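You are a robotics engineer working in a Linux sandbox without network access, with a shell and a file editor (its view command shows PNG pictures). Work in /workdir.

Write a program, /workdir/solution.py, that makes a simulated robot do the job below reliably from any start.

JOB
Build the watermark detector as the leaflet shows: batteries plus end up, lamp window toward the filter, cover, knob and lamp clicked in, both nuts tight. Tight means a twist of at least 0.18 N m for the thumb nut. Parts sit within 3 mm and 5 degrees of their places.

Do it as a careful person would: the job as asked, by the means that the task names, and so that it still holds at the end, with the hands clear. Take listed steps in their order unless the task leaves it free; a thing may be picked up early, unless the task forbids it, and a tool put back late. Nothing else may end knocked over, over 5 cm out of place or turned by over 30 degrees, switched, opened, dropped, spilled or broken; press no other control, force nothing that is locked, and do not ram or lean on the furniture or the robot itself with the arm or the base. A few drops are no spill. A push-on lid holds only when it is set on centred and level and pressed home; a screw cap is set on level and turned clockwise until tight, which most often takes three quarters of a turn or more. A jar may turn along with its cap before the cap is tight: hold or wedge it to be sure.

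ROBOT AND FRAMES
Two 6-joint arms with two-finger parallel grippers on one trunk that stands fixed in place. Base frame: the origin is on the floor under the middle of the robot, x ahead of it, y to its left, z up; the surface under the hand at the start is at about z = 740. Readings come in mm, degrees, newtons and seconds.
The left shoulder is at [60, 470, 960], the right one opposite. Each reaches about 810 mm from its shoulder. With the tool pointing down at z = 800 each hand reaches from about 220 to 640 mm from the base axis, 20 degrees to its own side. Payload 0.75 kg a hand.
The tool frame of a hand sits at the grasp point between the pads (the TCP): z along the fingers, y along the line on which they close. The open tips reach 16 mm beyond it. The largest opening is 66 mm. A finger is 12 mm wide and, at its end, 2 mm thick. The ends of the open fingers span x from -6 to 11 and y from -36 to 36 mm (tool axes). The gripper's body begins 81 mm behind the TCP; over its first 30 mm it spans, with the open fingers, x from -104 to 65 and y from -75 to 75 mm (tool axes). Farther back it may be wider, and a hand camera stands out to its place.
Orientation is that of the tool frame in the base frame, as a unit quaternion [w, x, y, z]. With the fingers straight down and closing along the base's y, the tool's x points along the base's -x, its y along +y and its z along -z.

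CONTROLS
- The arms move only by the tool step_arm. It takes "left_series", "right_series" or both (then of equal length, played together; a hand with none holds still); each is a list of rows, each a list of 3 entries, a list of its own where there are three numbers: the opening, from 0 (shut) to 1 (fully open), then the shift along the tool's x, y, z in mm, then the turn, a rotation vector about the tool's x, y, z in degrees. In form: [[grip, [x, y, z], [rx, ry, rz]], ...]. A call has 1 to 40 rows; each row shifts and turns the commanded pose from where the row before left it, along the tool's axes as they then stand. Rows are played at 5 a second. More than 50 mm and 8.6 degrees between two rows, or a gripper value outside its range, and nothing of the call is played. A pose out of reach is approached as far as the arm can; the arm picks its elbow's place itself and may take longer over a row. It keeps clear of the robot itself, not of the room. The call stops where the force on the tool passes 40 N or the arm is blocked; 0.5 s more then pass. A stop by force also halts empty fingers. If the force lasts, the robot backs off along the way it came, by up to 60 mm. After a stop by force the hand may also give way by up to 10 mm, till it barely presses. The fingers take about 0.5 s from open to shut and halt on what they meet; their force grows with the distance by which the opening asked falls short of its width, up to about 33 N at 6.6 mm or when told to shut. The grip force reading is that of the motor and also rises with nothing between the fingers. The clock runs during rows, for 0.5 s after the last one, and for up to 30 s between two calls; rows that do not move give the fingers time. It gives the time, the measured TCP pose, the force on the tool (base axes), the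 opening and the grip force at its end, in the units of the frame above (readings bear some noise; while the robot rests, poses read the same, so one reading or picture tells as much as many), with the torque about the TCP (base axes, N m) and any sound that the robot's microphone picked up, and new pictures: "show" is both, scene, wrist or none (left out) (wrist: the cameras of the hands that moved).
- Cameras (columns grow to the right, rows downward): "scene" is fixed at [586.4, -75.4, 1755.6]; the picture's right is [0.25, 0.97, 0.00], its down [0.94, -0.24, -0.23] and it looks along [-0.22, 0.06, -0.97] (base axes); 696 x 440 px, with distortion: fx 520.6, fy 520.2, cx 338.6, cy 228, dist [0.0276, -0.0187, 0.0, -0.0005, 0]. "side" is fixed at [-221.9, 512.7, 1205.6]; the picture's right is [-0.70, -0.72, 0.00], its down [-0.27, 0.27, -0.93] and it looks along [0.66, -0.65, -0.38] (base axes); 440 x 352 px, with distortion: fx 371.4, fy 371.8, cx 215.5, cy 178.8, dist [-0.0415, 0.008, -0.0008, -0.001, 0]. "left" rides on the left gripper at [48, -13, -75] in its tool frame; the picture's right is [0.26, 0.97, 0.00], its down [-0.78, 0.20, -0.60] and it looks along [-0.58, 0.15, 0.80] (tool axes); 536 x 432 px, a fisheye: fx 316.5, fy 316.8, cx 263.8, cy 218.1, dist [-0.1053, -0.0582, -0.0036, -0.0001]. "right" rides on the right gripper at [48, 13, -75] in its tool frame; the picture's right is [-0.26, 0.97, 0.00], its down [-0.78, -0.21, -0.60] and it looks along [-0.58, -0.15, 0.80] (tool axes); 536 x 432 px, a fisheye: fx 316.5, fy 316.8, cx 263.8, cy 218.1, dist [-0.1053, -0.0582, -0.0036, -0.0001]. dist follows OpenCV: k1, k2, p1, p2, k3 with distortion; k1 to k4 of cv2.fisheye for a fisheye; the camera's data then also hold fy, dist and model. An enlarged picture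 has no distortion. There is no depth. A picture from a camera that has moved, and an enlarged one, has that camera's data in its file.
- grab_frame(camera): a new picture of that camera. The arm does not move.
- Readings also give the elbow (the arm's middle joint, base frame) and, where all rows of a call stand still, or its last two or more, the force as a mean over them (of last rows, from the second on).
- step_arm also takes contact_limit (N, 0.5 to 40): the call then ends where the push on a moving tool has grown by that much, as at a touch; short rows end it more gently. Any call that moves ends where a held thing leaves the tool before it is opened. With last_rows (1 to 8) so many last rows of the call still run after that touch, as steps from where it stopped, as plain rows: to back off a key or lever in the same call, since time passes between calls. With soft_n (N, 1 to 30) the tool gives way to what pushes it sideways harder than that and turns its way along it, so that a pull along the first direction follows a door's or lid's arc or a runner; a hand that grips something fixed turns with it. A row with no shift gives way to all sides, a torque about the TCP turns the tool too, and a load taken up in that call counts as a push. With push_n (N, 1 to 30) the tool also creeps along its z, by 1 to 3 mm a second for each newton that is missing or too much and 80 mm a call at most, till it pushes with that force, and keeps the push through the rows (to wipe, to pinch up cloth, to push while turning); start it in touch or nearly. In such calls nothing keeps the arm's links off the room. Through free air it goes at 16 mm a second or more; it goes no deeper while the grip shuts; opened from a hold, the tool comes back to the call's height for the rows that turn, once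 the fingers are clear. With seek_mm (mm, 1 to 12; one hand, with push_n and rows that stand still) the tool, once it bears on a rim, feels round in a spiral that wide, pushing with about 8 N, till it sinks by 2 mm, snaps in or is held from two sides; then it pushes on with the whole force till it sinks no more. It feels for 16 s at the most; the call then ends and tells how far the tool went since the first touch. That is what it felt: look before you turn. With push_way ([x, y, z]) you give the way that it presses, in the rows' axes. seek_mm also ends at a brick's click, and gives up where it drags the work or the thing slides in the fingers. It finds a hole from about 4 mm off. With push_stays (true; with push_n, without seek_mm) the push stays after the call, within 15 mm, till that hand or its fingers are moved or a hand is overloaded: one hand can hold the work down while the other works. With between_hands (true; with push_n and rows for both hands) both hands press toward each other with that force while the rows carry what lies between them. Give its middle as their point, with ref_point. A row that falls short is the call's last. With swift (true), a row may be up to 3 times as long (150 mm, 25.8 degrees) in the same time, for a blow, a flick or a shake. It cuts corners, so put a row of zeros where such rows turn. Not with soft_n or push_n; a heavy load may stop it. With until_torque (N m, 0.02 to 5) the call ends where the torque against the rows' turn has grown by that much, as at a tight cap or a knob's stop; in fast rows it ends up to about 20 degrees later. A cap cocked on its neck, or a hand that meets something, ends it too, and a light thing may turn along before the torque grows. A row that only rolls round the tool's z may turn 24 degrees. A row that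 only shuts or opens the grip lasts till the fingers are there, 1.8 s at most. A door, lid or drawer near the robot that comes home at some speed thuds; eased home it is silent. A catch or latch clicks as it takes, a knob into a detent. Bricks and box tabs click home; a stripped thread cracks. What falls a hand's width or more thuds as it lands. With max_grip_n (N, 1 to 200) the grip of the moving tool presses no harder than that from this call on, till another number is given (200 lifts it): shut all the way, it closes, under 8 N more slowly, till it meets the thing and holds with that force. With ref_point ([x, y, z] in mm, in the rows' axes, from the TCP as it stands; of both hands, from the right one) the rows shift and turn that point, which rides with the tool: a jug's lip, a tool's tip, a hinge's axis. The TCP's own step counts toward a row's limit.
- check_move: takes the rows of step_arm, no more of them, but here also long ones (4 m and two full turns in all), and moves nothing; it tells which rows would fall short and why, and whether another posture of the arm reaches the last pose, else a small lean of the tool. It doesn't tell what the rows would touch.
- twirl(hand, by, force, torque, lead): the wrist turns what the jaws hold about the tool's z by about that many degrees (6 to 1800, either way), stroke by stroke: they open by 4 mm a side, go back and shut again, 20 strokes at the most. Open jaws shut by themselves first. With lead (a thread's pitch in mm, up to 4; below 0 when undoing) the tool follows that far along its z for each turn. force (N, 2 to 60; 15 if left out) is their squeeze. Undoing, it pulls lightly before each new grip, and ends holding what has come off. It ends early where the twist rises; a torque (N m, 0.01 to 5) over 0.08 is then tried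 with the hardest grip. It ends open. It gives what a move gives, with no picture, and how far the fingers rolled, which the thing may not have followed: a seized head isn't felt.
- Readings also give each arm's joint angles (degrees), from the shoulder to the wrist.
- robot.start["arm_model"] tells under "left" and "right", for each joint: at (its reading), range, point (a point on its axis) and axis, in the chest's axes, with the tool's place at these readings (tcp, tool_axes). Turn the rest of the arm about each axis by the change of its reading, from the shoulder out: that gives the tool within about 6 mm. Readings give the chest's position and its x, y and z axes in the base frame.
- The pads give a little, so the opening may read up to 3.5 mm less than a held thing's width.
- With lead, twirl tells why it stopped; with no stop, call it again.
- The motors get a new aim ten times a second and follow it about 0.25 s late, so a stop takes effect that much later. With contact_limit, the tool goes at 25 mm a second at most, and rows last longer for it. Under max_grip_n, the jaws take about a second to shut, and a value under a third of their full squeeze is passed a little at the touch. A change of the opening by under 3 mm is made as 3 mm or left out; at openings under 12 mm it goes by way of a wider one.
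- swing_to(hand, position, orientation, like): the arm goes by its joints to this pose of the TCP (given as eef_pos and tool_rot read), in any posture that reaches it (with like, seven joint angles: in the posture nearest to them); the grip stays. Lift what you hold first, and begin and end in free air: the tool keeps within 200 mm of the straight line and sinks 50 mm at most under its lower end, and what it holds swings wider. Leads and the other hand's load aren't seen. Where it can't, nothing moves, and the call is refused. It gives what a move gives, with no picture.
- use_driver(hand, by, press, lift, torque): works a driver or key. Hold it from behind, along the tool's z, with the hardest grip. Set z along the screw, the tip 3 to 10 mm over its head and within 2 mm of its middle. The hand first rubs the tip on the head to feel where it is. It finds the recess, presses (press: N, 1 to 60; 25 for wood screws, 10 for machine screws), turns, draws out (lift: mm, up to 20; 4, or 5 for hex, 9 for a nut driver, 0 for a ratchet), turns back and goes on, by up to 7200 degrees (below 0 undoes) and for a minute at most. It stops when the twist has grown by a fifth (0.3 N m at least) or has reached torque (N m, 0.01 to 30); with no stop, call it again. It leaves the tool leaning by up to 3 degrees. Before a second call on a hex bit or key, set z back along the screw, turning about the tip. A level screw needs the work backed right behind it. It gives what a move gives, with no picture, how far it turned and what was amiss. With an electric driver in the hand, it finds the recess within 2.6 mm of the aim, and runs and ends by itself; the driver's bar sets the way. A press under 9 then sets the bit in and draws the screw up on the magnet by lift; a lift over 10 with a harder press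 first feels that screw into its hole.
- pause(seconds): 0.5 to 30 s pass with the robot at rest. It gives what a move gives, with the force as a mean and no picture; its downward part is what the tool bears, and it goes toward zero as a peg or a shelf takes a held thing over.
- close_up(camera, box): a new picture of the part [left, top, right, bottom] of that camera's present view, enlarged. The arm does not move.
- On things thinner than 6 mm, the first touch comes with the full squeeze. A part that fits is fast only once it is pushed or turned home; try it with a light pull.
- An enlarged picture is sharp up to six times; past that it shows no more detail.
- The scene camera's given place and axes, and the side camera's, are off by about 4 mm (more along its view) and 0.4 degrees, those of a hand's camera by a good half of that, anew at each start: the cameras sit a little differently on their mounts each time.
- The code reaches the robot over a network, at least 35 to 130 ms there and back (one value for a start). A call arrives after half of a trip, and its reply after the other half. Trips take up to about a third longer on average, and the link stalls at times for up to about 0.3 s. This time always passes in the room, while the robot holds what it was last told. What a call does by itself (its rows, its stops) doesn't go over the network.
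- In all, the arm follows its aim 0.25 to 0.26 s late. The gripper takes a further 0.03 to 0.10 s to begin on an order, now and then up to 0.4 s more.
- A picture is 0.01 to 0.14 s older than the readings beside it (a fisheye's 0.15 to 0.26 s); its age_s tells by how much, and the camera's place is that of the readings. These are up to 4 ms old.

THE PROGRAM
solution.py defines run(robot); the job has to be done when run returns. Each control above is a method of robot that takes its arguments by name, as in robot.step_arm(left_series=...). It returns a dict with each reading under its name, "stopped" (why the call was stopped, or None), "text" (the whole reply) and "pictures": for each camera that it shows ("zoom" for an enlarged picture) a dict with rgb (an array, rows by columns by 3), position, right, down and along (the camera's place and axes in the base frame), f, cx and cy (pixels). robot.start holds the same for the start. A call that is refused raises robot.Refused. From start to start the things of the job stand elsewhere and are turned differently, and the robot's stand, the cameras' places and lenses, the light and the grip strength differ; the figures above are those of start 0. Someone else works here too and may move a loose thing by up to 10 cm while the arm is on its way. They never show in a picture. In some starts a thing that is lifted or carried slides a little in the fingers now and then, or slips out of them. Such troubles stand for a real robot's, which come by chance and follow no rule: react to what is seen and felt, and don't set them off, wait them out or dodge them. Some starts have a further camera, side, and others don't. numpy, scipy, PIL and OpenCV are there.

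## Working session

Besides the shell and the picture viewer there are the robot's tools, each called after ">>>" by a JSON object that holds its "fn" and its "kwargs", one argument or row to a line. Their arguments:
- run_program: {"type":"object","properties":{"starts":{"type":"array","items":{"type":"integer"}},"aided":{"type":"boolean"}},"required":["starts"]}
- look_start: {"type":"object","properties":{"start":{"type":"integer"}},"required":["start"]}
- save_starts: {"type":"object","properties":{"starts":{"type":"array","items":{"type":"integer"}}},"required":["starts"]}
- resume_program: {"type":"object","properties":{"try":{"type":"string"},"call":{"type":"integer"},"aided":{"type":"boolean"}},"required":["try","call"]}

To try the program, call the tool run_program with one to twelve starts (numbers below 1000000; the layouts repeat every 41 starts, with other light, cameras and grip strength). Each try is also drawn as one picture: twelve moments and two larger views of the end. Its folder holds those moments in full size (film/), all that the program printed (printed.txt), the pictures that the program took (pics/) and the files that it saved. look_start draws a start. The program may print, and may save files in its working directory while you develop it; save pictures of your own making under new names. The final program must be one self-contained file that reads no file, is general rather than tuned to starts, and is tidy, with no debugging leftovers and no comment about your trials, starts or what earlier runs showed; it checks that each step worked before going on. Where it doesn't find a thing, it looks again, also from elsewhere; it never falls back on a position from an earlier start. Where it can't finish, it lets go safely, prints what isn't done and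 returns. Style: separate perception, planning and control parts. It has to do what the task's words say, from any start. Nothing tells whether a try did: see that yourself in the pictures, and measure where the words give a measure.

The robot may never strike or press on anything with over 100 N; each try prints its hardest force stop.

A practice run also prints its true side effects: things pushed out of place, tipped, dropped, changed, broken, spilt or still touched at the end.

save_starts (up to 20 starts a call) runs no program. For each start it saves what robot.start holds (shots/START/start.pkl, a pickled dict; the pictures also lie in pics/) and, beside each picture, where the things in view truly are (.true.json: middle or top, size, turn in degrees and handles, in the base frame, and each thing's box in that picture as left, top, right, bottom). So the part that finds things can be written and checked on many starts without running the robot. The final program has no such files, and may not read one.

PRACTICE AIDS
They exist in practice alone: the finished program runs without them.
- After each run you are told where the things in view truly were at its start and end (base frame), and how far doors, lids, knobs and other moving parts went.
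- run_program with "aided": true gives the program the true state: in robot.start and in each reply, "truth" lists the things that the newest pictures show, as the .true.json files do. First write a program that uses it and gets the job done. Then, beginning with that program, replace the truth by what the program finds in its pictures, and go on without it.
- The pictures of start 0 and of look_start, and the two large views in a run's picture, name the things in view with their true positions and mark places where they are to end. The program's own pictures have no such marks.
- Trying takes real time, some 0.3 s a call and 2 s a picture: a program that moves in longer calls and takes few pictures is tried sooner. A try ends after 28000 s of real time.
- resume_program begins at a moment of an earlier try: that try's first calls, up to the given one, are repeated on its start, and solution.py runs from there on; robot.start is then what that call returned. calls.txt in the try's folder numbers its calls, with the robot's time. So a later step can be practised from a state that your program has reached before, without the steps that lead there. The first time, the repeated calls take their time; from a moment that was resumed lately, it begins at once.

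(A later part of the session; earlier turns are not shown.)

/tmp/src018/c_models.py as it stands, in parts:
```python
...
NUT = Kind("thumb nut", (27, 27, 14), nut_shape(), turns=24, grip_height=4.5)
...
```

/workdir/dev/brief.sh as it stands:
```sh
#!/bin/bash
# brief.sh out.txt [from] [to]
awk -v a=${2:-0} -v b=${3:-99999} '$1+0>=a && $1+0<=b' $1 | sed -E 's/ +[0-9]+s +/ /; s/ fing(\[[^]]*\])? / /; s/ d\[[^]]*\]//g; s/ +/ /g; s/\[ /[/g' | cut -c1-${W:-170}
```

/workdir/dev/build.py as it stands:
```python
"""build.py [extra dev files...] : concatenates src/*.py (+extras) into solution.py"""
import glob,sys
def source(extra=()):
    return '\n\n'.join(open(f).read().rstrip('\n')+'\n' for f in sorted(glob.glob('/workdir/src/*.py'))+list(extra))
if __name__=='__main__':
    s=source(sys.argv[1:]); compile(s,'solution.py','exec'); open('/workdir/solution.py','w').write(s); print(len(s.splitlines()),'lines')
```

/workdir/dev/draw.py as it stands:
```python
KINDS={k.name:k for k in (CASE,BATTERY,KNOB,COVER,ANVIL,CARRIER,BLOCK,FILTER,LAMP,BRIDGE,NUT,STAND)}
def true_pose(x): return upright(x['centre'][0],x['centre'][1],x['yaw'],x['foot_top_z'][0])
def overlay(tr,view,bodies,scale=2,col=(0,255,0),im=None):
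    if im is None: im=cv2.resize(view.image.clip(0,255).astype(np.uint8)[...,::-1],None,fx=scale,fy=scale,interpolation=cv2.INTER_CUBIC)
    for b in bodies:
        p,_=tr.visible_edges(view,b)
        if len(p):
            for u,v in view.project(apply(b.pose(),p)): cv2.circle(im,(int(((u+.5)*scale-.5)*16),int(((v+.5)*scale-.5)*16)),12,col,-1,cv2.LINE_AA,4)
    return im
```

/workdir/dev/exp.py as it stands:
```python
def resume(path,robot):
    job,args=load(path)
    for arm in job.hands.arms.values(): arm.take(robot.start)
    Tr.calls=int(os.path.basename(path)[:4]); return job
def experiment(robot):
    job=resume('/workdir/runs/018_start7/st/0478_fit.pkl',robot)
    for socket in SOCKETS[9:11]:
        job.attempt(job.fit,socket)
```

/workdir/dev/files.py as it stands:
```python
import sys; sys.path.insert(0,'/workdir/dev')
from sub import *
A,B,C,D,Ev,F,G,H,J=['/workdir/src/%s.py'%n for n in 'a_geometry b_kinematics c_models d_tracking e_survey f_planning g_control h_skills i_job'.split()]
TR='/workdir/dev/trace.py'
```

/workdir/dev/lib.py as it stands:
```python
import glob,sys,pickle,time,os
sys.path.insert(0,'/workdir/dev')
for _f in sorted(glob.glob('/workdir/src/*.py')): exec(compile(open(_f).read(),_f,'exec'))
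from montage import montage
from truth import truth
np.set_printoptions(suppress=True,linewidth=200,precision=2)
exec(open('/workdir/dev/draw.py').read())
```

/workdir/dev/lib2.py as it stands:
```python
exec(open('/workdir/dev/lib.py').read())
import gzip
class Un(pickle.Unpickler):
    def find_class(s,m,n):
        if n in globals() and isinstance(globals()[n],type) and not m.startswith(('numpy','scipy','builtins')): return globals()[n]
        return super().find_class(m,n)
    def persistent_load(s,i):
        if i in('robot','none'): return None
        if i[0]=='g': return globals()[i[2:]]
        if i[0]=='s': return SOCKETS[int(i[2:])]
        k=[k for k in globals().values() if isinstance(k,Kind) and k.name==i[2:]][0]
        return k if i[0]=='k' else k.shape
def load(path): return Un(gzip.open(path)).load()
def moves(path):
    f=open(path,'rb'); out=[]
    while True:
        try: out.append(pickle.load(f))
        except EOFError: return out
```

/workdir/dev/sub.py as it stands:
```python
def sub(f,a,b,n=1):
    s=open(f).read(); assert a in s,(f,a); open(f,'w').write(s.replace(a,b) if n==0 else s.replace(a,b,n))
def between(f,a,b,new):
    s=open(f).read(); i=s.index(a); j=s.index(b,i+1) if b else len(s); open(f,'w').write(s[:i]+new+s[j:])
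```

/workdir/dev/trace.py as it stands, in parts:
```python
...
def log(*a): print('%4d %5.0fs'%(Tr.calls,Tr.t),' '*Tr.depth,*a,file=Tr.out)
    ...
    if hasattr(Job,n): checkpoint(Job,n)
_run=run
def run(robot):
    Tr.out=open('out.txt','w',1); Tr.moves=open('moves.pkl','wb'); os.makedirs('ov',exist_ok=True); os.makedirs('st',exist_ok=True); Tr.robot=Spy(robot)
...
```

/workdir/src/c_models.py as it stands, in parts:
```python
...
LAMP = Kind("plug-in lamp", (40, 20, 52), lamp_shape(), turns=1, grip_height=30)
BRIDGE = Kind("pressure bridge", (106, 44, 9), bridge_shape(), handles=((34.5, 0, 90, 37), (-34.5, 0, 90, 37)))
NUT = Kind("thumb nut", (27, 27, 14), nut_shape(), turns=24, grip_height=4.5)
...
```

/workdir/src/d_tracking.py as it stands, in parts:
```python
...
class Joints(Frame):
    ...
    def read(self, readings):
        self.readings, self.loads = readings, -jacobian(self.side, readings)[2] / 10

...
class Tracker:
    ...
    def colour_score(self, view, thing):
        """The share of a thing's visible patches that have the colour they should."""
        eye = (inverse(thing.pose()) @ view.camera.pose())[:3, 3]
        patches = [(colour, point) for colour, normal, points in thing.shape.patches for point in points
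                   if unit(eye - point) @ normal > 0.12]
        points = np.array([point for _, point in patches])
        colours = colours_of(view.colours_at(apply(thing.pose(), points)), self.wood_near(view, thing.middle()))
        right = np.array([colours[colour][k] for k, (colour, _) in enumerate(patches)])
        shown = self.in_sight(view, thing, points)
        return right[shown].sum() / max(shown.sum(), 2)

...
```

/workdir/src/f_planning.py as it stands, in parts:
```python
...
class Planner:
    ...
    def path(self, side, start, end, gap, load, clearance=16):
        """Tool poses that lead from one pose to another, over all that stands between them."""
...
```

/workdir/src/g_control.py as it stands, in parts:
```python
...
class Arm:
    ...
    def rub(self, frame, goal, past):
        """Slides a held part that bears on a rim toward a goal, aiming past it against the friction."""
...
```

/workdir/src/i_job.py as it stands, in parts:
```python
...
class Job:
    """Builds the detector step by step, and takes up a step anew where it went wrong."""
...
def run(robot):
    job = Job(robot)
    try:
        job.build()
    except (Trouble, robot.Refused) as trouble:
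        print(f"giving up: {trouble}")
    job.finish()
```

```bash
cd /workdir; cat > /tmp/e.py <<'E'
exec(open('/workdir/dev/files.py').read())
sub(D,'''        points = np.array([point for _, point in patches])
''','''        if not patches:
            return 0.0
        points = np.array([point for _, point in patches])
''')
sub(C,'''handles=((34.5, 0, 90, 37), (-34.5, 0, 90, 37)))''','''plain=True,
              handles=((34.5, 0, 90, 37), (-34.5, 0, 90, 37)))''')
sub(J,'''    except (Trouble, robot.Refused) as trouble:
        print(f"giving up: {trouble}")''','''    except Exception as error:
        print(f"giving up: {error}")''')
sub(TR,'_run=run\n','''_build=Job.build
def build(s):
    try: _build(s)
    except Trouble: raise
    except Exception: log('EXC',traceback.format_exc()); raise
Job.build=build
_run=run
''')
E
python3 /tmp/e.py; python3 dev/build.py dev/trace.py dev/exp.py
```

```text
2447 lines
```

>>> {"fn": "resume_program", "kwargs": {
  "try": "018_start7",
  "call": 478,
  "aided": true
}}

```text
start 7: the program ran to its end; ended at 719 s after 79 calls; force stops 0; side effects: none; picture: runs/021_start7/film.png
truly, at the start (base frame, mm): detector case middle [534.0, -73.0, 792.0], turned -139.0 degrees; anvil plate middle [633.0, -341.0, 746.0], turned -6.0 degrees; stamp carrier middle [334.0, -304.0, 745.0], turned -69.0 degrees; acrylic block middle [349.0, -130.0, 754.0], turned 38.0 degrees; pressure bridge middle [487.0, -304.0, 744.0], turned -150.0 degrees; battery middle [364.0, 134.0, 765.0], turned 126.0 degrees; battery middle [524.0, 142.0, 765.0], turned 152.0 degrees; orange filter middle [601.0, 190.0, 775.0], turned -68.0 degrees; thumb nut middle [309.0, 158.0, 747.0], turned -51.0 degrees;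 thumb nut middle [371.0, -23.0, 747.0], turned -150.0 degrees; battery cover middle [463.0, 255.0, 760.0], turned -88.0 degrees; plug-in lamp middle [500.0, -215.0, 766.0], turned 86.0 degrees; dimmer knob middle [356.0, 78.0, 748.0], turned -84.0 degrees
truly, at the end (base frame, mm): detector case middle [433.0, -174.0, 792.0], turned -139.0 degrees; anvil plate middle [407.0, -177.0, 778.0], turned 41.0 degrees; stamp carrier middle [408.0, -178.0, 789.0], turned -139.0 degrees; acrylic block middle [407.0, -177.0, 808.0], turned 41.0 degrees; pressure bridge middle [407.0, -177.0, 826.0], turned -139.0 degrees; orange filter middle [429.0, -202.0, 789.0], turned 42.0 degrees; thumb nut middle [309.0, 158.0, 747.0], turned -51.0 degrees; thumb nut middle [438.0, -150.0, 843.0], turned 85.0 degrees; battery cover middle [496.0, -146.0, 792.0], turned 41.0 degrees; plug-in lamp middle [443.0, -220.0, 784.0], turned -139.0 degrees; dimmer knob middle [457.0, -102.0, 780.0], turned -146.0 degrees; detector leaflet middle [796.0, -47.0, 873.0], turned -89.0 degrees; filter stand middle [601.0, 189.0, 748.0], turned -68.0 degrees
```

```bash
cd /workdir; W=170 dev/brief.sh runs/021_start7/out.txt 488 | grep -v -E 'fingers|look r case[^ ]* (0.0. )?seen. [a-z]*.[0-9.]*.$'
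```

```text
 491 ENTER right bridg [22. -14. 82.]
 494 look r case[0.99] seen2 bridg[0.0, 0.99] incase[22.3 -15. 119.4] lean0.6 yaw-0.1 TRUE[22.3 -15.4] z118.0 t1
 497 look r case[0.99] seen2 bridg[0.99] incase[20. -13.8 110.5] lean0.7 yaw-0.1 TRUE[19.4 -14.2] z109.0 t1
 498 trim [-0.45 -0.13 0.14] -> [-0.39 -0.06 0.14] n 1 h 6.3
 499 dip 11.3 moved [-1.66 -1.51 -10.97] F [-0.6 -1.1 -1. ]
 501 look r case[0.99] seen2 bridg[0.99] incase[22.9 -13.6 99.4] lean0.8 yaw-0.1 TRUE[22.2 -14. ] z98.0 t1
 501 PUSH_HOME right bridg [22. -14. 82.]
 504 dip 4.0 moved [-0.02 0.03 -0.25] F [-4. -2.6 19.4]
 507 look r case[0.99] seen2 bridg[1.0] incase[21.3 -14.2 88.1] lean0.4 yaw-0.1 TRUE[20.8 -14.1] z88.0 t0
 508 rub bridg moved [-0.55 -1.06 -0.21] F [1.2 -0.6 -1.4]
 509 dip 5.0 moved [-0.13 -0.2 -2.82] F [1.7 1.8 1.1]
 511 dip 4.0 moved [0.08 0.09 -0.09] F [-0.4 -0.9 8.4]
 514 look r case[0.99] seen2 bridg[1.0] incase[21.5 -14.1 82. ] lean0.3 yaw-0.1 TRUE[20.8 -14.1] z82.0 t0
 519 look r case[0.99] seen2 bridg[1.0] incase[21.5 -14. 82.1] lean0.2 yaw-0.2 TRUE[20.8 -14.1] z82.0 t0
 519 FIT nut
 519 TAKE right nut w27 lean0 direct1
 523 trim [-0.97 -0.16 0.22] -> [-0.97 -0.16 0.22] n 0 h 0.8
 526 trim [-0.58 0.52 -0.54] -> [-0.58 0.52 -0.54] n 0 h 2.2
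 527 dip 2.2 moved [-0.61 -0.16 -2.33] F [1.9 1.6 2.3]
 527 trim [-0.47 -0. -0.57] -> [-0.47 -0. -0.57] n 0 h -0.1
 532 ENTER right nut [-20. -14. 91.]
 535 look r case[1.0] seen2 nut[0.96] incase[-20.6 -14. 125.5] lean0.7 yaw-44.8 TRUE[-20.9 -14.9] z125.0 t1
 538 look r case[1.0] seen2 nut[0.96] incase[-20.2 -13.6 111. ] lean0.6 yaw-44.9 TRUE[-20.3 -14.2] z111.0 t1
 542 trim [0.76 1.1 -0.07] -> [0.09 0.38 -0.06] n 4 h 4.4
 543 dip 9.4 moved [-0.69 -0.1 -7.92] F [0.8 1. 0.6]
 545 look r case[1.0] seen2 nut[0.98] incase[-19.8 -14. 100. ] lean0.5 yaw-44.8 TRUE[-19.5 -14.8] z100.0 t2
 545 PUSH_HOME right nut [-20. -14. 97.]
 546 dip 4.0 moved [0.05 -0.21 -3.24] F [2.2 1.6 0.4]
 547 dip 4.0 moved [0.23 0.02 -0.09] F [0.4 0. 9.2]
 550 look r case[1.0] seen2 nut[0.94] incase[-19.9 -13.9 96.8] lean0.5 yaw-45.2 TRUE[-19.5 -14.8] z97.0 t0
 551 dip 3.0 moved [0.09 -0.01 0. ] F [-0.6 -1.5 6.8]
 552 roll 120 of 120 False T 0.01 gap 25.1
 557 look r case[0.96] seen2 nut[0.95] incase[-19.8 -14. 96.5] lean0.2 yaw-45.0 TRUE[-19.5 -14.8] z96.0 t0
 557 END real 195 cpu 11
```

```bash
cd /workdir; python3 dev/build.py dev/trace.py; df -h /workdir | tail -1
```

```text
2437 lines
/dev/vda        252G  5.3G   76G   7% /
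```

>>> {"fn": "run_program", "kwargs": {
  "starts": [10,13,14,16,17,18,19,20,21,22],
  "aided": true
}}

```text
start 10: the program ran to its end; ended at 1209 s after 885 calls; force stops 0; side effects: none; picture: runs/022_start10/film.png
truly, at the start (base frame, mm): detector case middle [500.0, -2.0, 792.0], turned 52.0 degrees; anvil plate middle [337.0, -153.0, 746.0], turned -18.0 degrees; stamp carrier middle [398.0, -307.0, 745.0], turned -32.0 degrees; acrylic block middle [308.0, -295.0, 754.0], turned -130.0 degrees; pressure bridge middle [544.0, -200.0, 744.0], turned -111.0 degrees; battery middle [289.0, -5.0, 765.0], turned -161.0 degrees; battery middle [321.0, 142.0, 765.0], turned 130.0 degrees; orange filter middle [546.0, 236.0, 775.0], turned -103.0 degrees; thumb nut middle [349.0, 13.0, 747.0], turned -107.0 degrees; thumb nut middle [396.0, 144.0, 747.0], turned -116.0 degrees; battery cover middle [624.0, 341.0, 760.0], turned 143.0 degrees; plug-in lamp middle [305.0, 82.0, 766.0], turned 121.0 degrees; dimmer knob middle [336.0, -90.0, 748.0], turned -12.0 degrees; filter stand middle [546.0, 236.0, 748.0], turned -103.0 degrees; title plate middle [400.0, 415.0, 754.0], turned -90.0 degrees; cover rack middle [445.0, 415.0, 745.0], turned -90.0 degrees
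truly, at the end (base frame, mm): detector case middle [431.0, -152.0, 792.0], turned 54.0 degrees; anvil plate middle [456.0, -143.0, 778.0], turned 54.0 degrees; stamp carrier middle [456.0, -143.0, 789.0], turned 54.0 degrees; acrylic block middle [456.0, -143.0, 808.0], turned -126.0 degrees; pressure bridge middle [455.0, -144.0, 826.0], turned -126.0 degrees; battery middle [364.0, -184.0, 783.0], turned 180.0 degrees; battery middle [387.0, -201.0, 783.0], turned -157.0 degrees; orange filter middle [429.0, -123.0, 789.0], turned 54.0 degrees; thumb nut middle [431.0, -177.0, 838.0], turned -142.0 degrees; thumb nut middle [480.0, -109.0, 838.0], turned 131.0 degrees; battery cover middle [375.0, -193.0, 792.0], turned -126.0 degrees; plug-in lamp middle [410.0, -110.0, 784.0], turned 54.0 degrees; dimmer knob middle [423.0, -228.0, 780.0], turned -21.0 degrees
the detector is built

start 13: the program ran to its end; ended at 1177 s after 815 calls; force stops 0; side effects: none; picture: runs/022_start13/film.png
truly, at the start (base frame, mm): detector case middle [414.0, -57.0, 792.0], turned -81.0 degrees; anvil plate middle [282.0, 36.0, 746.0], turned -106.0 degrees; stamp carrier middle [370.0, -251.0, 745.0], turned 169.0 degrees; acrylic block middle [660.0, -324.0, 754.0], turned 130.0 degrees; pressure bridge middle [535.0, -263.0, 744.0], turned 60.0 degrees; battery middle [387.0, 189.0, 765.0], turned 172.0 degrees; battery middle [305.0, 192.0, 765.0], turned -27.0 degrees; orange filter middle [550.0, 239.0, 775.0], turned -78.0 degrees; thumb nut middle [386.0, -380.0, 747.0], turned 103.0 degrees; thumb nut middle [421.0, -332.0, 747.0], turned 168.0 degrees; battery cover middle [384.0, 86.0, 760.0], turned -74.0 degrees; plug-in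 lamp middle [543.0, -23.0, 766.0], turned -28.0 degrees; dimmer knob middle [276.0, -166.0, 748.0], turned 121.0 degrees; title plate middle [400.0, 365.0, 754.0], turned -90.0 degrees; filter stand middle [550.0, 239.0, 748.0], turned -78.0 degrees
truly, at the end (base frame, mm): detector case middle [375.0, -57.0, 792.0], turned -83.0 degrees; anvil plate middle [364.0, -81.0, 778.0], turned -83.0 degrees; stamp carrier middle [364.0, -80.0, 789.0], turned -83.0 degrees; acrylic block middle [364.0, -81.0, 808.0], turned 97.0 degrees; pressure bridge middle [364.0, -80.0, 826.0], turned 97.0 degrees; battery middle [373.0, 9.0, 783.0], turned -178.0 degrees; battery middle [404.0, 12.0, 783.0], turned -27.0 degrees; orange filter middle [398.0, -76.0, 789.0], turned -83.0 degrees; thumb nut middle [359.0, -39.0, 838.0], turned 153.0 degrees; thumb nut middle [368.0, -122.0, 838.0], turned 109.0 degrees; battery cover middle [388.0, 11.0, 792.0], turned -83.0 degrees; plug-in lamp middle [419.0, -74.0, 784.0], turned -83.0 degrees; dimmer knob middle [330.0, 4.0, 780.0], turned 108.0 degrees; title plate middle [400.0, 365.0, 754.0], turned -90.0 degrees
trouble: the battery is not where it was
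the detector is built

start 14: the program ran to its end; ended at 1311 s after 923 calls; force stops 0; side effects: none; picture: runs/022_start14/film.png
truly, at the start (base frame, mm): detector case middle [380.0, -190.0, 792.0], turned 115.0 degrees; anvil plate middle [438.0, 57.0, 746.0], turned 166.0 degrees; stamp carrier middle [482.0, -399.0, 745.0], turned 89.0 degrees; acrylic block middle [564.0, -116.0, 754.0], turned 140.0 degrees; pressure bridge middle [651.0, -334.0, 744.0], turned 173.0 degrees; battery middle [621.0, 114.0, 765.0], turned -102.0 degrees; battery middle [311.0, 97.0, 765.0], turned 145.0 degrees; orange filter middle [557.0, 155.0, 775.0], turned -111.0 degrees; thumb nut middle [423.0, 153.0, 747.0], turned 108.0 degrees; thumb nut middle [386.0, -343.0, 747.0], turned -151.0 degrees; battery cover middle [662.0, 278.0, 760.0], turned -17.0 degrees; plug-in lamp middle [447.0, -36.0, 766.0], turned 18.0 degrees; dimmer knob middle [391.0, 253.0, 748.0], turned 78.0 degrees; filter stand middle [557.0, 155.0, 748.0], turned -111.0 degrees; title plate middle [450.0, 365.0, 754.0], turned -90.0 degrees
truly, at the end (base frame, mm): detector case middle [379.0, -191.0, 792.0], turned 115.0 degrees; anvil plate middle [382.0, -164.0, 778.0], turned 115.0 degrees; stamp carrier middle [383.0, -164.0, 789.0], turned 114.0 degrees; acrylic block middle [382.0, -165.0, 808.0], turned 115.0 degrees; pressure bridge middle [383.0, -165.0, 826.0], turned -65.0 degrees; battery middle [400.0, -253.0, 783.0], turned -157.0 degrees; battery middle [374.0, -265.0, 783.0], turned 123.0 degrees; orange filter middle [352.0, -178.0, 789.0], turned 115.0 degrees; thumb nut middle [365.0, -127.0, 838.0], turned 88.0 degrees; thumb nut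 middle [400.0, -203.0, 838.0], turned 161.0 degrees; battery cover middle [387.0, -259.0, 792.0], turned -66.0 degrees; plug-in lamp middle [331.0, -188.0, 784.0], turned 114.0 degrees; dimmer knob middle [441.0, -235.0, 780.0], turned 13.0 degrees
the detector is built

start 16: the program ran to its end; ended at 1335 s after 933 calls; force stops 0; side effects: none; picture: runs/022_start16/film.png
truly, at the start (base frame, mm): detector case middle [463.0, 14.0, 792.0], turned 107.0 degrees; anvil plate middle [314.0, -116.0, 746.0], turned -124.0 degrees; stamp carrier middle [571.0, -330.0, 745.0], turned -42.0 degrees; acrylic block middle [371.0, -353.0, 754.0], turned 94.0 degrees; pressure bridge middle [501.0, -219.0, 744.0], turned 65.0 degrees; battery middle [311.0, -45.0, 765.0], turned 109.0 degrees; battery middle [593.0, 164.0, 765.0], turned 176.0 degrees; orange filter middle [579.0, 263.0, 775.0], turned -100.0 degrees; thumb nut middle [419.0, -145.0, 747.0], turned -38.0 degrees; thumb nut middle [337.0, 180.0, 747.0], turned -141.0 degrees; battery cover middle [457.0, 233.0, 760.0], turned -84.0 degrees; plug-in lamp middle [511.0, 163.0, 766.0], turned -82.0 degrees; dimmer knob middle [433.0, 294.0, 748.0], turned 91.0 degrees; title plate middle [400.0, 415.0, 754.0], turned -90.0 degrees; cover rack middle [445.0, 415.0, 745.0], turned -90.0 degrees; album cover middle [485.0, 415.0, 753.0], turned -90.0 degrees
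truly, at the end (base frame, mm): detector case middle [353.0, -42.0, 792.0], turned 105.0 degrees; anvil plate middle [361.0, -16.0, 778.0], turned -75.0 degrees; stamp carrier middle [361.0, -16.0, 789.0], turned 105.0 degrees; acrylic block middle [360.0, -18.0, 808.0], turned 105.0 degrees; pressure bridge middle [360.0, -17.0, 826.0], turned 105.0 degrees; battery middle [336.0, -115.0, 783.0], turned 94.0 degrees; battery middle [363.0, -108.0, 783.0], turned 118.0 degrees; orange filter middle [328.0, -25.0, 789.0], turned 105.0 degrees; thumb nut middle [371.0, -58.0, 838.0], turned -91.0 degrees; thumb nut middle [350.0, 23.0, 838.0], turned 105.0 degrees; battery cover middle [349.0, -111.0, 792.0], turned 105.0 degrees; plug-in lamp middle [306.0, -32.0, 784.0], turned 105.0 degrees; dimmer knob middle [406.0, -96.0, 780.0], turned 61.0 degrees; title plate middle [400.0, 415.0, 754.0], turned -90.0 degrees
trouble: stopped in row 7 (right hand): the held thing left the tool; the commanded pose is now the measured one
trouble: the anvil plate is not where it was
the detector is built

start 17: the program ran to its end; ended at 1321 s after 935 calls; force stops 0; side effects: none; picture: runs/022_start17/film.png
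truly, at the start (base frame, mm): detector case middle [488.0, -106.0, 792.0], turned -22.0 degrees; anvil plate middle [341.0, 57.0, 746.0], turned 149.0 degrees; stamp carrier middle [441.0, -353.0, 745.0], turned 165.0 degrees; acrylic block middle [311.0, -75.0, 754.0], turned -76.0 degrees; pressure bridge middle [429.0, -253.0, 744.0], turned -8.0 degrees; battery middle [404.0, 131.0, 765.0], turned 15.0 degrees; battery middle [439.0, 255.0, 765.0], turned -17.0 degrees; orange filter middle [552.0, 110.0, 775.0], turned -54.0 degrees; thumb nut middle [334.0, 241.0, 747.0], turned 22.0 degrees; thumb nut middle [243.0, 137.0, 747.0], turned 163.0 degrees; battery cover middle [468.0, 114.0, 760.0], turned 158.0 degrees; plug-in lamp middle [466.0, 184.0, 766.0], turned -1.0 degrees; dimmer knob middle [369.0, 178.0, 748.0], turned 9.0 degrees; title plate middle [400.0, 415.0, 754.0], turned -90.0 degrees; filter stand middle [552.0, 110.0, 748.0], turned -54.0 degrees; cover rack middle [445.0, 415.0, 745.0], turned -90.0 degrees
truly, at the end (base frame, mm): detector case middle [455.0, -135.0, 792.0], turned -23.0 degrees; anvil plate middle [471.0, -157.0, 778.0], turned 157.0 degrees; stamp carrier middle [471.0, -157.0, 789.0], turned 157.0 degrees; acrylic block middle [471.0, -156.0, 808.0], turned 157.0 degrees; pressure bridge middle [470.0, -156.0, 826.0], turned -23.0 degrees; battery middle [409.0, -76.0, 783.0], turned -13.0 degrees; battery middle [397.0, -104.0, 783.0], turned -60.0 degrees; orange filter middle [484.0, -126.0, 789.0], turned -23.0 degrees; thumb nut middle [431.0, -140.0, 838.0], turned -81.0 degrees; thumb nut middle [508.0, -173.0, 838.0], turned 69.0 degrees; battery cover middle [403.0, -89.0, 792.0], turned 157.0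 degrees; plug-in lamp middle [492.0, -105.0, 784.0], turned -23.0 degrees; dimmer knob middle [380.0, -144.0, 780.0], turned -31.0 degrees; title plate middle [400.0, 415.0, 754.0], turned -90.0 degrees
the detector is built

start 18: the program ran to its end; ended at 1182 s after 851 calls; force stops 0; side effects: none; picture: runs/022_start18/film.png
truly, at the start (base frame, mm): detector case middle [425.0, 21.0, 792.0], turned -94.0 degrees; anvil plate middle [438.0, -278.0, 746.0], turned -141.0 degrees; stamp carrier middle [282.0, -44.0, 745.0], turned -163.0 degrees; acrylic block middle [438.0, -166.0, 754.0], turned 166.0 degrees; pressure bridge middle [560.0, -152.0, 744.0], turned -90.0 degrees; battery middle [356.0, 249.0, 765.0], turned 115.0 degrees; battery middle [414.0, 259.0, 765.0], turned -170.0 degrees; orange filter middle [654.0, 244.0, 775.0], turned -116.0 degrees; thumb nut middle [297.0, 130.0, 747.0], turned -80.0 degrees; thumb nut middle [509.0, 217.0, 747.0], turned 145.0 degrees; battery cover middle [380.0, 179.0, 760.0], turned 159.0 degrees; plug-in lamp middle [536.0, 132.0, 766.0], turned 47.0 degrees; dimmer knob middle [286.0, 223.0, 748.0], turned 30.0 degrees; title plate middle [400.0, 465.0, 754.0], turned -90.0 degrees; cover rack middle [445.0, 465.0, 745.0], turned -90.0 degrees; album cover middle [485.0, 465.0, 753.0], turned -90.0 degrees
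truly, at the end (base frame, mm): detector case middle [406.0, 0.0, 792.0], turned -92.0 degrees; anvil plate middle [391.0, -21.0, 778.0], turned -92.0 degrees; stamp carrier middle [391.0, -21.0, 789.0], turned -92.0 degrees; acrylic block middle [392.0, -21.0, 808.0], turned -92.0 degrees; pressure bridge middle [391.0, -22.0, 826.0], turned -92.0 degrees; battery middle [414.0, 65.0, 783.0], turned 118.0 degrees; battery middle [445.0, 64.0, 783.0], turned 174.0 degrees; orange filter middle [424.0, -23.0, 789.0], turned 88.0 degrees; thumb nut middle [389.0, -63.0, 838.0], turned 176.0 degrees; thumb nut middle [393.0, 21.0, 838.0], turned 122.0 degrees; battery cover middle [430.0, 65.0, 792.0], turned -92.0 degrees; plug-in lamp middle [447.0, -24.0, 784.0], turned -92.0 degrees; dimmer knob middle [371.0, 68.0, 780.0], turned 27.0 degrees
the detector is built

start 19: the program ran to its end; ended at 1259 s after 879 calls; force stops 0; side effects: none; picture: runs/022_start19/film.png
truly, at the start (base frame, mm): detector case middle [457.0, 69.0, 792.0], turned -90.0 degrees; anvil plate middle [574.0, 88.0, 746.0], turned 17.0 degrees; stamp carrier middle [278.0, -11.0, 745.0], turned -118.0 degrees; acrylic block middle [411.0, -261.0, 754.0], turned -171.0 degrees; pressure bridge middle [365.0, -162.0, 744.0], turned -145.0 degrees; battery middle [493.0, 215.0, 765.0], turned 168.0 degrees; battery middle [478.0, -62.0, 765.0], turned 86.0 degrees; orange filter middle [457.0, 385.0, 775.0], turned -94.0 degrees; thumb nut middle [398.0, 288.0, 747.0], turned -59.0 degrees; thumb nut middle [582.0, -91.0, 747.0], turned -155.0 degrees; battery cover middle [599.0, 274.0, 760.0], turned 178.0 degrees; plug-in lamp middle [554.0, 360.0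, 766.0], turned 99.0 degrees; dimmer knob middle [267.0, 133.0, 748.0], turned 84.0 degrees; filter stand middle [457.0, 385.0, 748.0], turned -94.0 degrees; detector leaflet middle [735.0, 45.0, 873.0], turned -90.0 degrees; title plate middle [400.0, 515.0, 754.0], turned -90.0 degrees
truly, at the end (base frame, mm): detector case middle [421.0, 93.0, 792.0], turned -92.0 degrees; anvil plate middle [407.0, 71.0, 778.0], turned -92.0 degrees; stamp carrier middle [407.0, 72.0, 789.0], turned -92.0 degrees; acrylic block middle [405.0, 71.0, 808.0], turned 88.0 degrees; pressure bridge middle [406.0, 72.0, 826.0], turned 89.0 degrees; battery middle [459.0, 158.0, 783.0], turned 167.0 degrees; battery middle [429.0, 159.0, 783.0], turned -157.0 degrees; orange filter middle [441.0, 70.0, 789.0], turned -92.0 degrees; thumb nut middle [407.0, 114.0, 838.0], turned -134.0 degrees; thumb nut middle [405.0, 30.0, 838.0], turned -127.0 degrees; battery cover middle [444.0, 159.0, 792.0], turned -91.0 degrees; plug-in lamp middle [462.0, 70.0, 784.0], turned -92.0 degrees; dimmer knob middle [385.0, 160.0, 780.0], turned 96.0 degrees
trouble: the anvil plate is not where it was
trouble: the fingers bear on something
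the detector is built

start 20: the program ran to its end; ended at 1313 s after 977 calls; force stops 0; side effects: none; picture: runs/022_start20/film.png
truly, at the start (base frame, mm): detector case middle [432.0, 119.0, 792.0], turned 75.0 degrees; anvil plate middle [246.0, 77.0, 746.0], turned -134.0 degrees; stamp carrier middle [332.0, -257.0, 745.0], turned 159.0 degrees; acrylic block middle [393.0, -174.0, 754.0], turned -41.0 degrees; pressure bridge middle [490.0, -162.0, 744.0], turned -102.0 degrees; battery middle [295.0, -15.0, 765.0], turned 98.0 degrees; battery middle [681.0, 288.0, 765.0], turned 30.0 degrees; orange filter middle [536.0, 353.0, 775.0], turned -77.0 degrees; thumb nut middle [218.0, 198.0, 747.0], turned -51.0 degrees; thumb nut middle [318.0, -116.0, 747.0], turned 40.0 degrees; battery cover middle [429.0, 311.0, 760.0], turned 91.0 degrees; plug-in lamp middle [269.0, 235.0, 766.0], turned -94.0 degrees; dimmer knob middle [315.0, 334.0, 748.0], turned 164.0 degrees; filter stand middle [536.0, 353.0, 748.0], turned -77.0 degrees; album cover middle [435.0, 515.0, 753.0], turned -90.0 degrees; cover rack middle [395.0, 515.0, 745.0], turned -90.0 degrees
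truly, at the end (base frame, mm): detector case middle [411.0, 140.0, 792.0], turned 73.0 degrees; anvil plate middle [432.0, 157.0, 778.0], turned 73.0 degrees; stamp carrier middle [431.0, 156.0, 789.0], turned -107.0 degrees; acrylic block middle [431.0, 156.0, 808.0], turned 73.0 degrees; pressure bridge middle [431.0, 157.0, 826.0], turned -107.0 degrees; battery middle [358.0, 89.0, 783.0], turned 118.0 degrees; battery middle [387.0, 80.0, 783.0], turned -144.0 degrees; orange filter middle [399.0, 167.0, 789.0], turned -107.0 degrees; thumb nut middle [419.0, 117.0, 838.0], turned 61.0 degrees; thumb nut middle [443.0, 197.0, 838.0], turned 8.0 degrees; battery cover middle [372.0, 84.0, 792.0], turned 73.0 degrees; plug-in lamp middle [377.0, 174.0, 784.0], turned 73.0 degrees; dimmer knob middle [428.0, 66.0, 780.0], turned 146.0 degrees
trouble: the battery does not go home
the detector is built

start 21: the program ran to its end; ended at 1320 s after 927 calls; force stops 0; side effects: none; picture: runs/022_start21/film.png
truly, at the start (base frame, mm): detector case middle [466.0, -66.0, 792.0], turned 83.0 degrees; anvil plate middle [492.0, -219.0, 746.0], turned -42.0 degrees; stamp carrier middle [358.0, -337.0, 745.0], turned -177.0 degrees; acrylic block middle [580.0, -240.0, 754.0], turned -8.0 degrees; pressure bridge middle [312.0, -162.0, 744.0], turned -49.0 degrees; battery middle [359.0, 144.0, 765.0], turned 156.0 degrees; battery middle [602.0, -32.0, 765.0], turned -128.0 degrees; orange filter middle [525.0, 252.0, 775.0], turned -104.0 degrees; thumb nut middle [376.0, 85.0, 747.0], turned 1.0 degrees; thumb nut middle [319.0, 197.0, 747.0], turned 31.0 degrees; battery cover middle [459.0, 159.0, 760.0], turned -77.0 degrees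; plug-in lamp middle [256.0, -13.0, 766.0], turned 109.0 degrees; dimmer knob middle [455.0, 94.0, 748.0], turned -16.0 degrees; filter stand middle [525.0, 252.0, 748.0], turned -104.0 degrees; title plate middle [400.0, 415.0, 754.0], turned -90.0 degrees; detector leaflet middle [773.0, -21.0, 873.0], turned -80.0 degrees
truly, at the end (base frame, mm): detector case middle [359.0, -49.0, 792.0], turned 84.0 degrees; anvil plate middle [375.0, -29.0, 778.0], turned 83.0 degrees; stamp carrier middle [376.0, -28.0, 789.0], turned -97.0 degrees; acrylic block middle [376.0, -29.0, 808.0], turned 83.0 degrees; pressure bridge middle [375.0, -29.0, 826.0], turned -97.0 degrees; battery middle [346.0, -114.0, 783.0], turned -164.0 degrees; battery middle [315.0, -110.0, 783.0], turned -29.0 degrees; orange filter middle [342.0, -26.0, 789.0], turned -97.0 degrees; thumb nut middle [380.0, 13.0, 838.0], turned -79.0 degrees; thumb nut middle [371.0, -71.0, 838.0], turned 107.0 degrees; battery cover middle [331.0, -112.0, 792.0], turned 84.0 degrees; plug-in lamp middle [320.0, -23.0, 784.0], turned 84.0 degrees; dimmer knob middle [389.0, -119.0, 780.0], turned -67.0 degrees; title plate middle [400.0, 415.0, 754.0], turned -90.0 degrees
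trouble: stopped in row 6 (right hand): the held thing left the tool; the commanded pose is now the measured one
the detector is built

start 22: the program ran to its end; ended at 1224 s after 835 calls; force stops 0; side effects: none; picture: runs/022_start22/film.png
truly, at the start (base frame, mm): detector case middle [459.0, 60.0, 792.0], turned -113.0 degrees; anvil plate middle [498.0, -160.0, 746.0], turned 136.0 degrees; stamp carrier middle [331.0, -193.0, 745.0], turned 61.0 degrees; acrylic block middle [315.0, 27.0, 754.0], turned 35.0 degrees; pressure bridge middle [472.0, -238.0, 744.0], turned 174.0 degrees; battery middle [592.0, 50.0, 765.0], turned -53.0 degrees; battery middle [368.0, 375.0, 765.0], turned -110.0 degrees; orange filter middle [649.0, 253.0, 775.0], turned -111.0 degrees; thumb nut middle [312.0, 260.0, 747.0], turned 18.0 degrees; thumb nut middle [361.0, -98.0, 747.0], turned 45.0 degrees; battery cover middle [395.0, 300.0, 760.0], turned -105.0 degrees; plug-in lamp middle [484.0, 232.0, 766.0], turned -126.0 degrees; dimmer knob middle [427.0, 209.0, 748.0], turned -7.0 degrees; title plate middle [400.0, 465.0, 754.0], turned -90.0 degrees; cover rack middle [445.0, 465.0, 745.0], turned -90.0 degrees; album cover middle [485.0, 465.0, 753.0], turned -90.0 degrees
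truly, at the end (base frame, mm): detector case middle [343.0, 56.0, 792.0], turned -112.0 degrees; anvil plate middle [322.0, 41.0, 778.0], turned -112.0 degrees; stamp carrier middle [322.0, 41.0, 789.0], turned 68.0 degrees; acrylic block middle [322.0, 41.0, 808.0], turned 69.0 degrees; pressure bridge middle [323.0, 41.0, 826.0], turned -112.0 degrees; battery middle [373.0, 116.0, 783.0], turned -107.0 degrees; battery middle [401.0, 104.0, 783.0], turned -147.0 degrees; orange filter middle [353.0, 28.0, 789.0], turned 68.0 degrees; thumb nut middle [337.0, 80.0, 838.0], turned 19.0 degrees; thumb nut middle [306.0, 2.0, 838.0], turned -11.0 degrees; battery cover middle [387.0, 110.0, 792.0], turned -112.0 degrees; plug-in lamp middle [374.0, 20.0, 784.0], turned -112.0 degrees; dimmer knob middle [332.0, 132.0, 780.0], turned -45.0 degrees
trouble: stopped in row 6 (right hand): the held thing left the tool; the commanded pose is now the measured one
the detector is built
```

```bash
cd /workdir; cat > dev/check.sh <<'E'
#!/bin/bash
for d in /workdir/runs/$1_start*; do f=$d/out.txt; echo "$(basename $d) snaps $(grep -c 'heard: snap' $f) other: $(grep 'heard' $f | grep -v snap | sed -E 's/ +[0-9]+s +TEXT step_arm//' | tr '\n' ';') tight: $(sed -n '/TIGHTEN/,$p' $f | grep -E ' roll .*True' | sed -E 's/.*roll (-?[0-9]+) of [0-9]+ True T ([-0-9.]+).*/\1:\2/' | tr '\n' ' ') $(grep -c EXC $f) $(grep END $f | sed 's/.*END//')"; done
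E
chmod +x dev/check.sh; dev/check.sh 022; dev/check.sh 018; grep -n -E 'TROUBLE' runs/022_start{19,20}/out.txt | cut -c1-120
```

```text
022_start10 snaps 3 other:  tight: 225:-0.15 225:-0.06 16:-0.07 76:-0.16 17:-0.10  0  real 2594 cpu 126
022_start13 snaps 3 other:  tight: 298:-0.02 74:-0.03 68:-0.13 17:-0.04 9:-0.04  0  real 2606 cpu 124
022_start14 snaps 3 other:  tight: 159:-0.13 66:-0.08 12:-0.12 70:-0.10 12:-0.12  0  real 2795 cpu 137
022_start16 snaps 3 other:  tight: 184:-0.16 59:-0.08 40:-0.03 1:-0.07 9:-0.11  0  real 2869 cpu 139
022_start17 snaps 3 other:  tight: 169:-0.02 284:-0.07 70:-0.16 21:-0.06 12:-0.02  0  real 2785 cpu 136
022_start18 snaps 3 other:  tight: 252:-0.08 44:-0.10 71:-0.09 12:-0.07 21:-0.15  0  real 2542 cpu 125
022_start19 snaps 3 other:  tight: 193:-0.15 190:-0.06 15:-0.11 60:-0.06 14:-0.06  0  real 2698 cpu 126
022_start20 snaps 3 other:  tight: 179:-0.07 160:-0.15 3:-0.10 30:-0.09 3:-0.08  0  real 2845 cpu 137
022_start21 snaps 3 other:  tight: 248:-0.18 23:0.01 3:-0.20 53:-0.17 3:-0.12  0  real 2830 cpu 137
022_start22 snaps 3 other:  tight: 270:-0.13 255:-0.07 56:-0.15 1:-0.04 5:-0.07  0  real 2646 cpu 124
018_start0 snaps 3 other:  tight: 124:-0.06 214:-0.03 19:-0.06 6:-0.09 20:-0.13  0  real 1672 cpu 75
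018_start1 snaps 3 other:  tight: 161:-0.17 247:-0.04 50:-0.19 9:-0.10 8:-0.10  0  real 2059 cpu 84
018_start12 snaps 3 other:  tight:  0  real 2220 cpu 168
018_start2 snaps 3 other:  tight: 75:-0.09 32:-0.10 67:0.03 15:-0.10 7:-0.06  0  real 2250 cpu 99
018_start3 snaps 3 other:  tight: 129:-0.14 156:-0.03 7:-0.04 75:-0.09 7:-0.05  0  real 2082 cpu 85
018_start37 snaps 3 other:  tight: 208:-0.10 286:-0.08 70:-0.04 3:-0.01 9:-0.03  0  real 1704 cpu 80
018_start5 snaps 3 other:  tight: 24:-0.06 205:-0.04 50:-0.02 1:-0.02 2:-0.11  0  real 2299 cpu 98
018_start6 snaps 3 other:  tight: 244:-0.12 29:-0.07 2:-0.08 23:-0.06 2:-0.04  0  real 2118 cpu 88
018_start7 snaps 3 other:  tight:  0  real 1256 cpu 88
018_start8 snaps 3 other:  tight: 37:-0.10 127:-0.04 56:-0.05 6:-0.10 16:-0.08  0  real 1877 cpu 86
runs/022_start19/out.txt:135: 260   358s     TROUBLE the anvil plate is not where it was
runs/022_start19/out.txt:356: 640   884s     TROUBLE the fingers bear on something
runs/022_start20/out.txt:91: 175   233s    TROUBLE the battery does not go home
```

View /workdir/runs/022_start10/film.png

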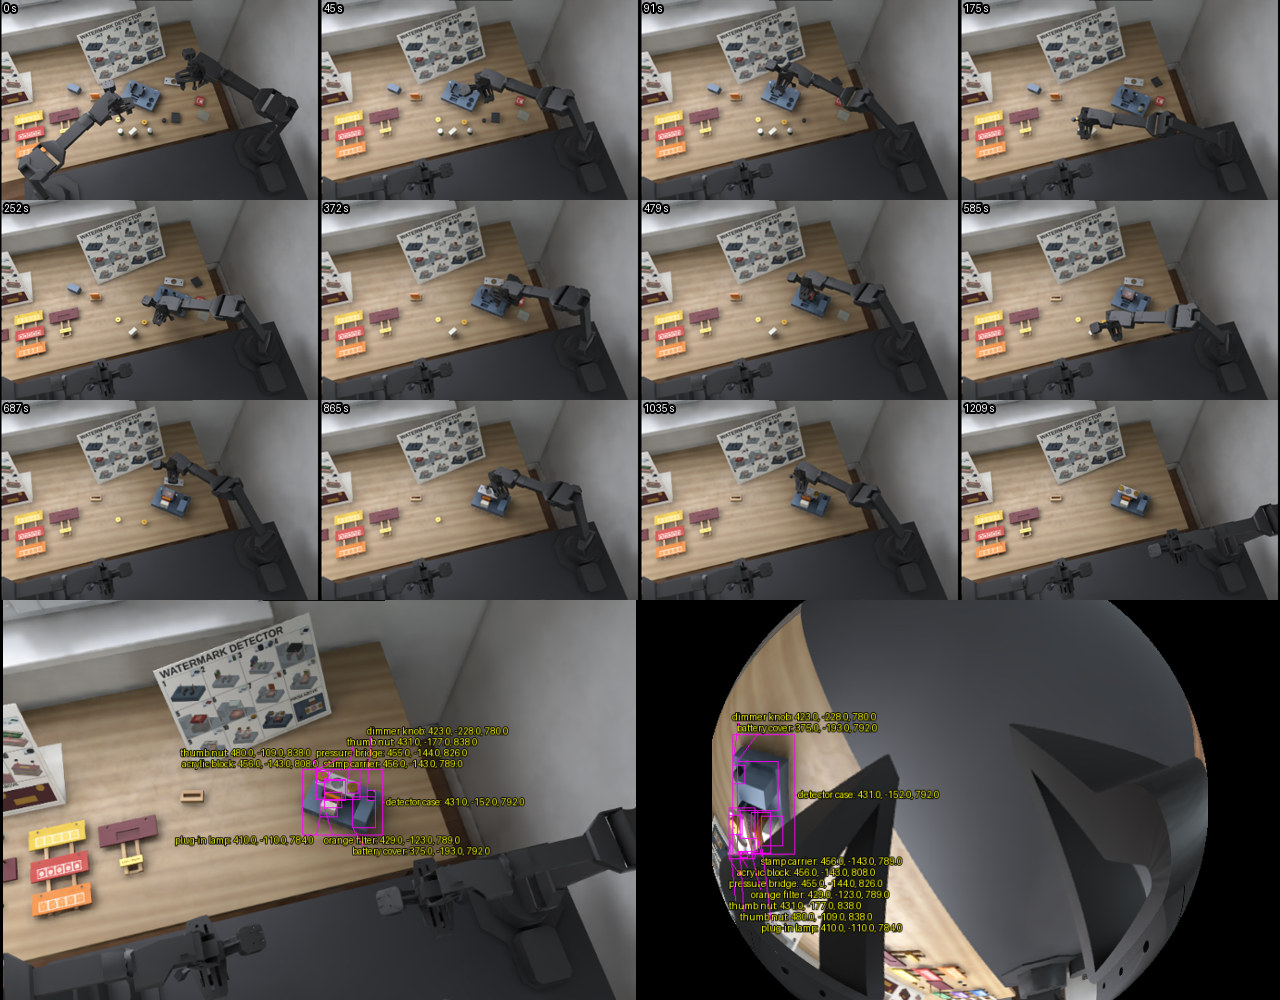

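```bash
cd /workdir; sed -n '/TIGHTEN/,$p' runs/022_start18/out.txt | grep -E 'roll|TEXT|SCREW' | cut -c1-170; cat > dev/s6.py <<'E'
exec(open('/workdir/dev/lib2.py').read())
for d in sorted(glob.glob('/workdir/runs/%s_start*'%sys.argv[1])):
    t=glob.glob(d+'/st/*_tighten.pkl')
    if not t: continue
    n0=int(os.path.basename(sorted(t)[0])[:4]); rows=[]
    for f in sorted(glob.glob(d+'/st/look*.pkl')):
        if int(f[-8:-4])<n0: continue
        scene,hand,focus,pic,truth=load(f)
        N=[x for x in truth if x['name']==NUT.name]
        if len(N)==2:
            r=tuple(x['yaw'] if 'yaw' in x else x['turn'] for x in N)
            if not rows or r!=rows[-1]: rows.append(r)
    print(d[-8:],(-np.diff(rows,axis=0)%360+20).astype(int).__mod__(360).__sub__(20).tolist())
print(N[0])
E
python3 dev/s6.py 022
```

```text
 743  1000s   SCREW nut 3.1727883494186386 0.15
 753  1018s    roll 298 of 299 False T 0.04 gap 25.7
 760  1031s    TEXT step_arm stopped in row 18 (right hand): the torque grew by the amount asked; the commanded pose is now the measured one
 761  1032s    roll 252 of 300 True T -0.08 gap 25.0
 765  1036s   SCREW nut 2.7089788498861935 0.15
 779  1065s    roll 298 of 299 False T 0.13 gap 25.2
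 789  1078s    TEXT step_arm stopped in row 4 (left hand): the torque grew by the amount asked; the commanded pose is now the measured one
 790  1078s    roll 44 of 300 True T -0.10 gap 25.2
 794  1082s   SCREW nut 1.5 0.27
 804  1104s    TEXT step_arm stopped in row 38 (left hand): the torque grew by the amount asked; the commanded pose is now the measured one
 805  1105s    roll 71 of 80 True T -0.09 gap 25.0
 809  1109s   SCREW nut 1.5 0.27
 822  1132s    TEXT step_arm stopped in row 7 (right hand): the torque grew by the amount asked; the commanded pose is now the measured one
 823  1133s    roll 12 of 80 True T -0.07 gap 25.0
 827  1138s   SCREW nut 1.5 0.27
 842  1167s    TEXT step_arm stopped in row 13 (left hand): the torque grew by the amount asked; the commanded pose is now the measured one
 843  1167s    roll 21 of 80 True T -0.15 gap 25.0
_start10 [[0, 295], [0, 221], [225, 0], [64, 0]]
_start13 [[0, 299], [1, 298], [299, 0], [74, 0], [74, 0], [69, 0], [3, -1]]
_start14 [[0, 298], [0, 155], [302, 0], [66, 0], [69, 0]]
_start16 [[0, 298], [1, 182], [299, 0], [58, 0], [69, 0], [40, 0], [8, 0]]
_start17 [[297, 0], [168, 0], [0, 284], [0, 59], [1, 0], [0, 1]]
_start18 [[298, 0], [239, 0], [0, 299], [0, 45], [0, 61], [0, 9]]
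_start19 [[295, 0], [190, 0], [0, 188], [0, 48]]
_start20 [[0, 170], [159, 0], [0, -1], [18, 0]]
_start21 [[305, -1], [254, 0], [-1, 297], [0, 23], [0, 79], [0, 45], [0, -1]]
_start22 [[0, 295], [1, 268], [255, 0], [78, 0], [55, 0], [5, 0]]
{'name': 'thumb nut', 'centre': [337.0, 80.0, 838.0], 'size': [27.0, 27.0, 14.0], 'yaw': 19.0, 'tilt': 0, 'foot_top_z': [831.0, 845.0]}
```

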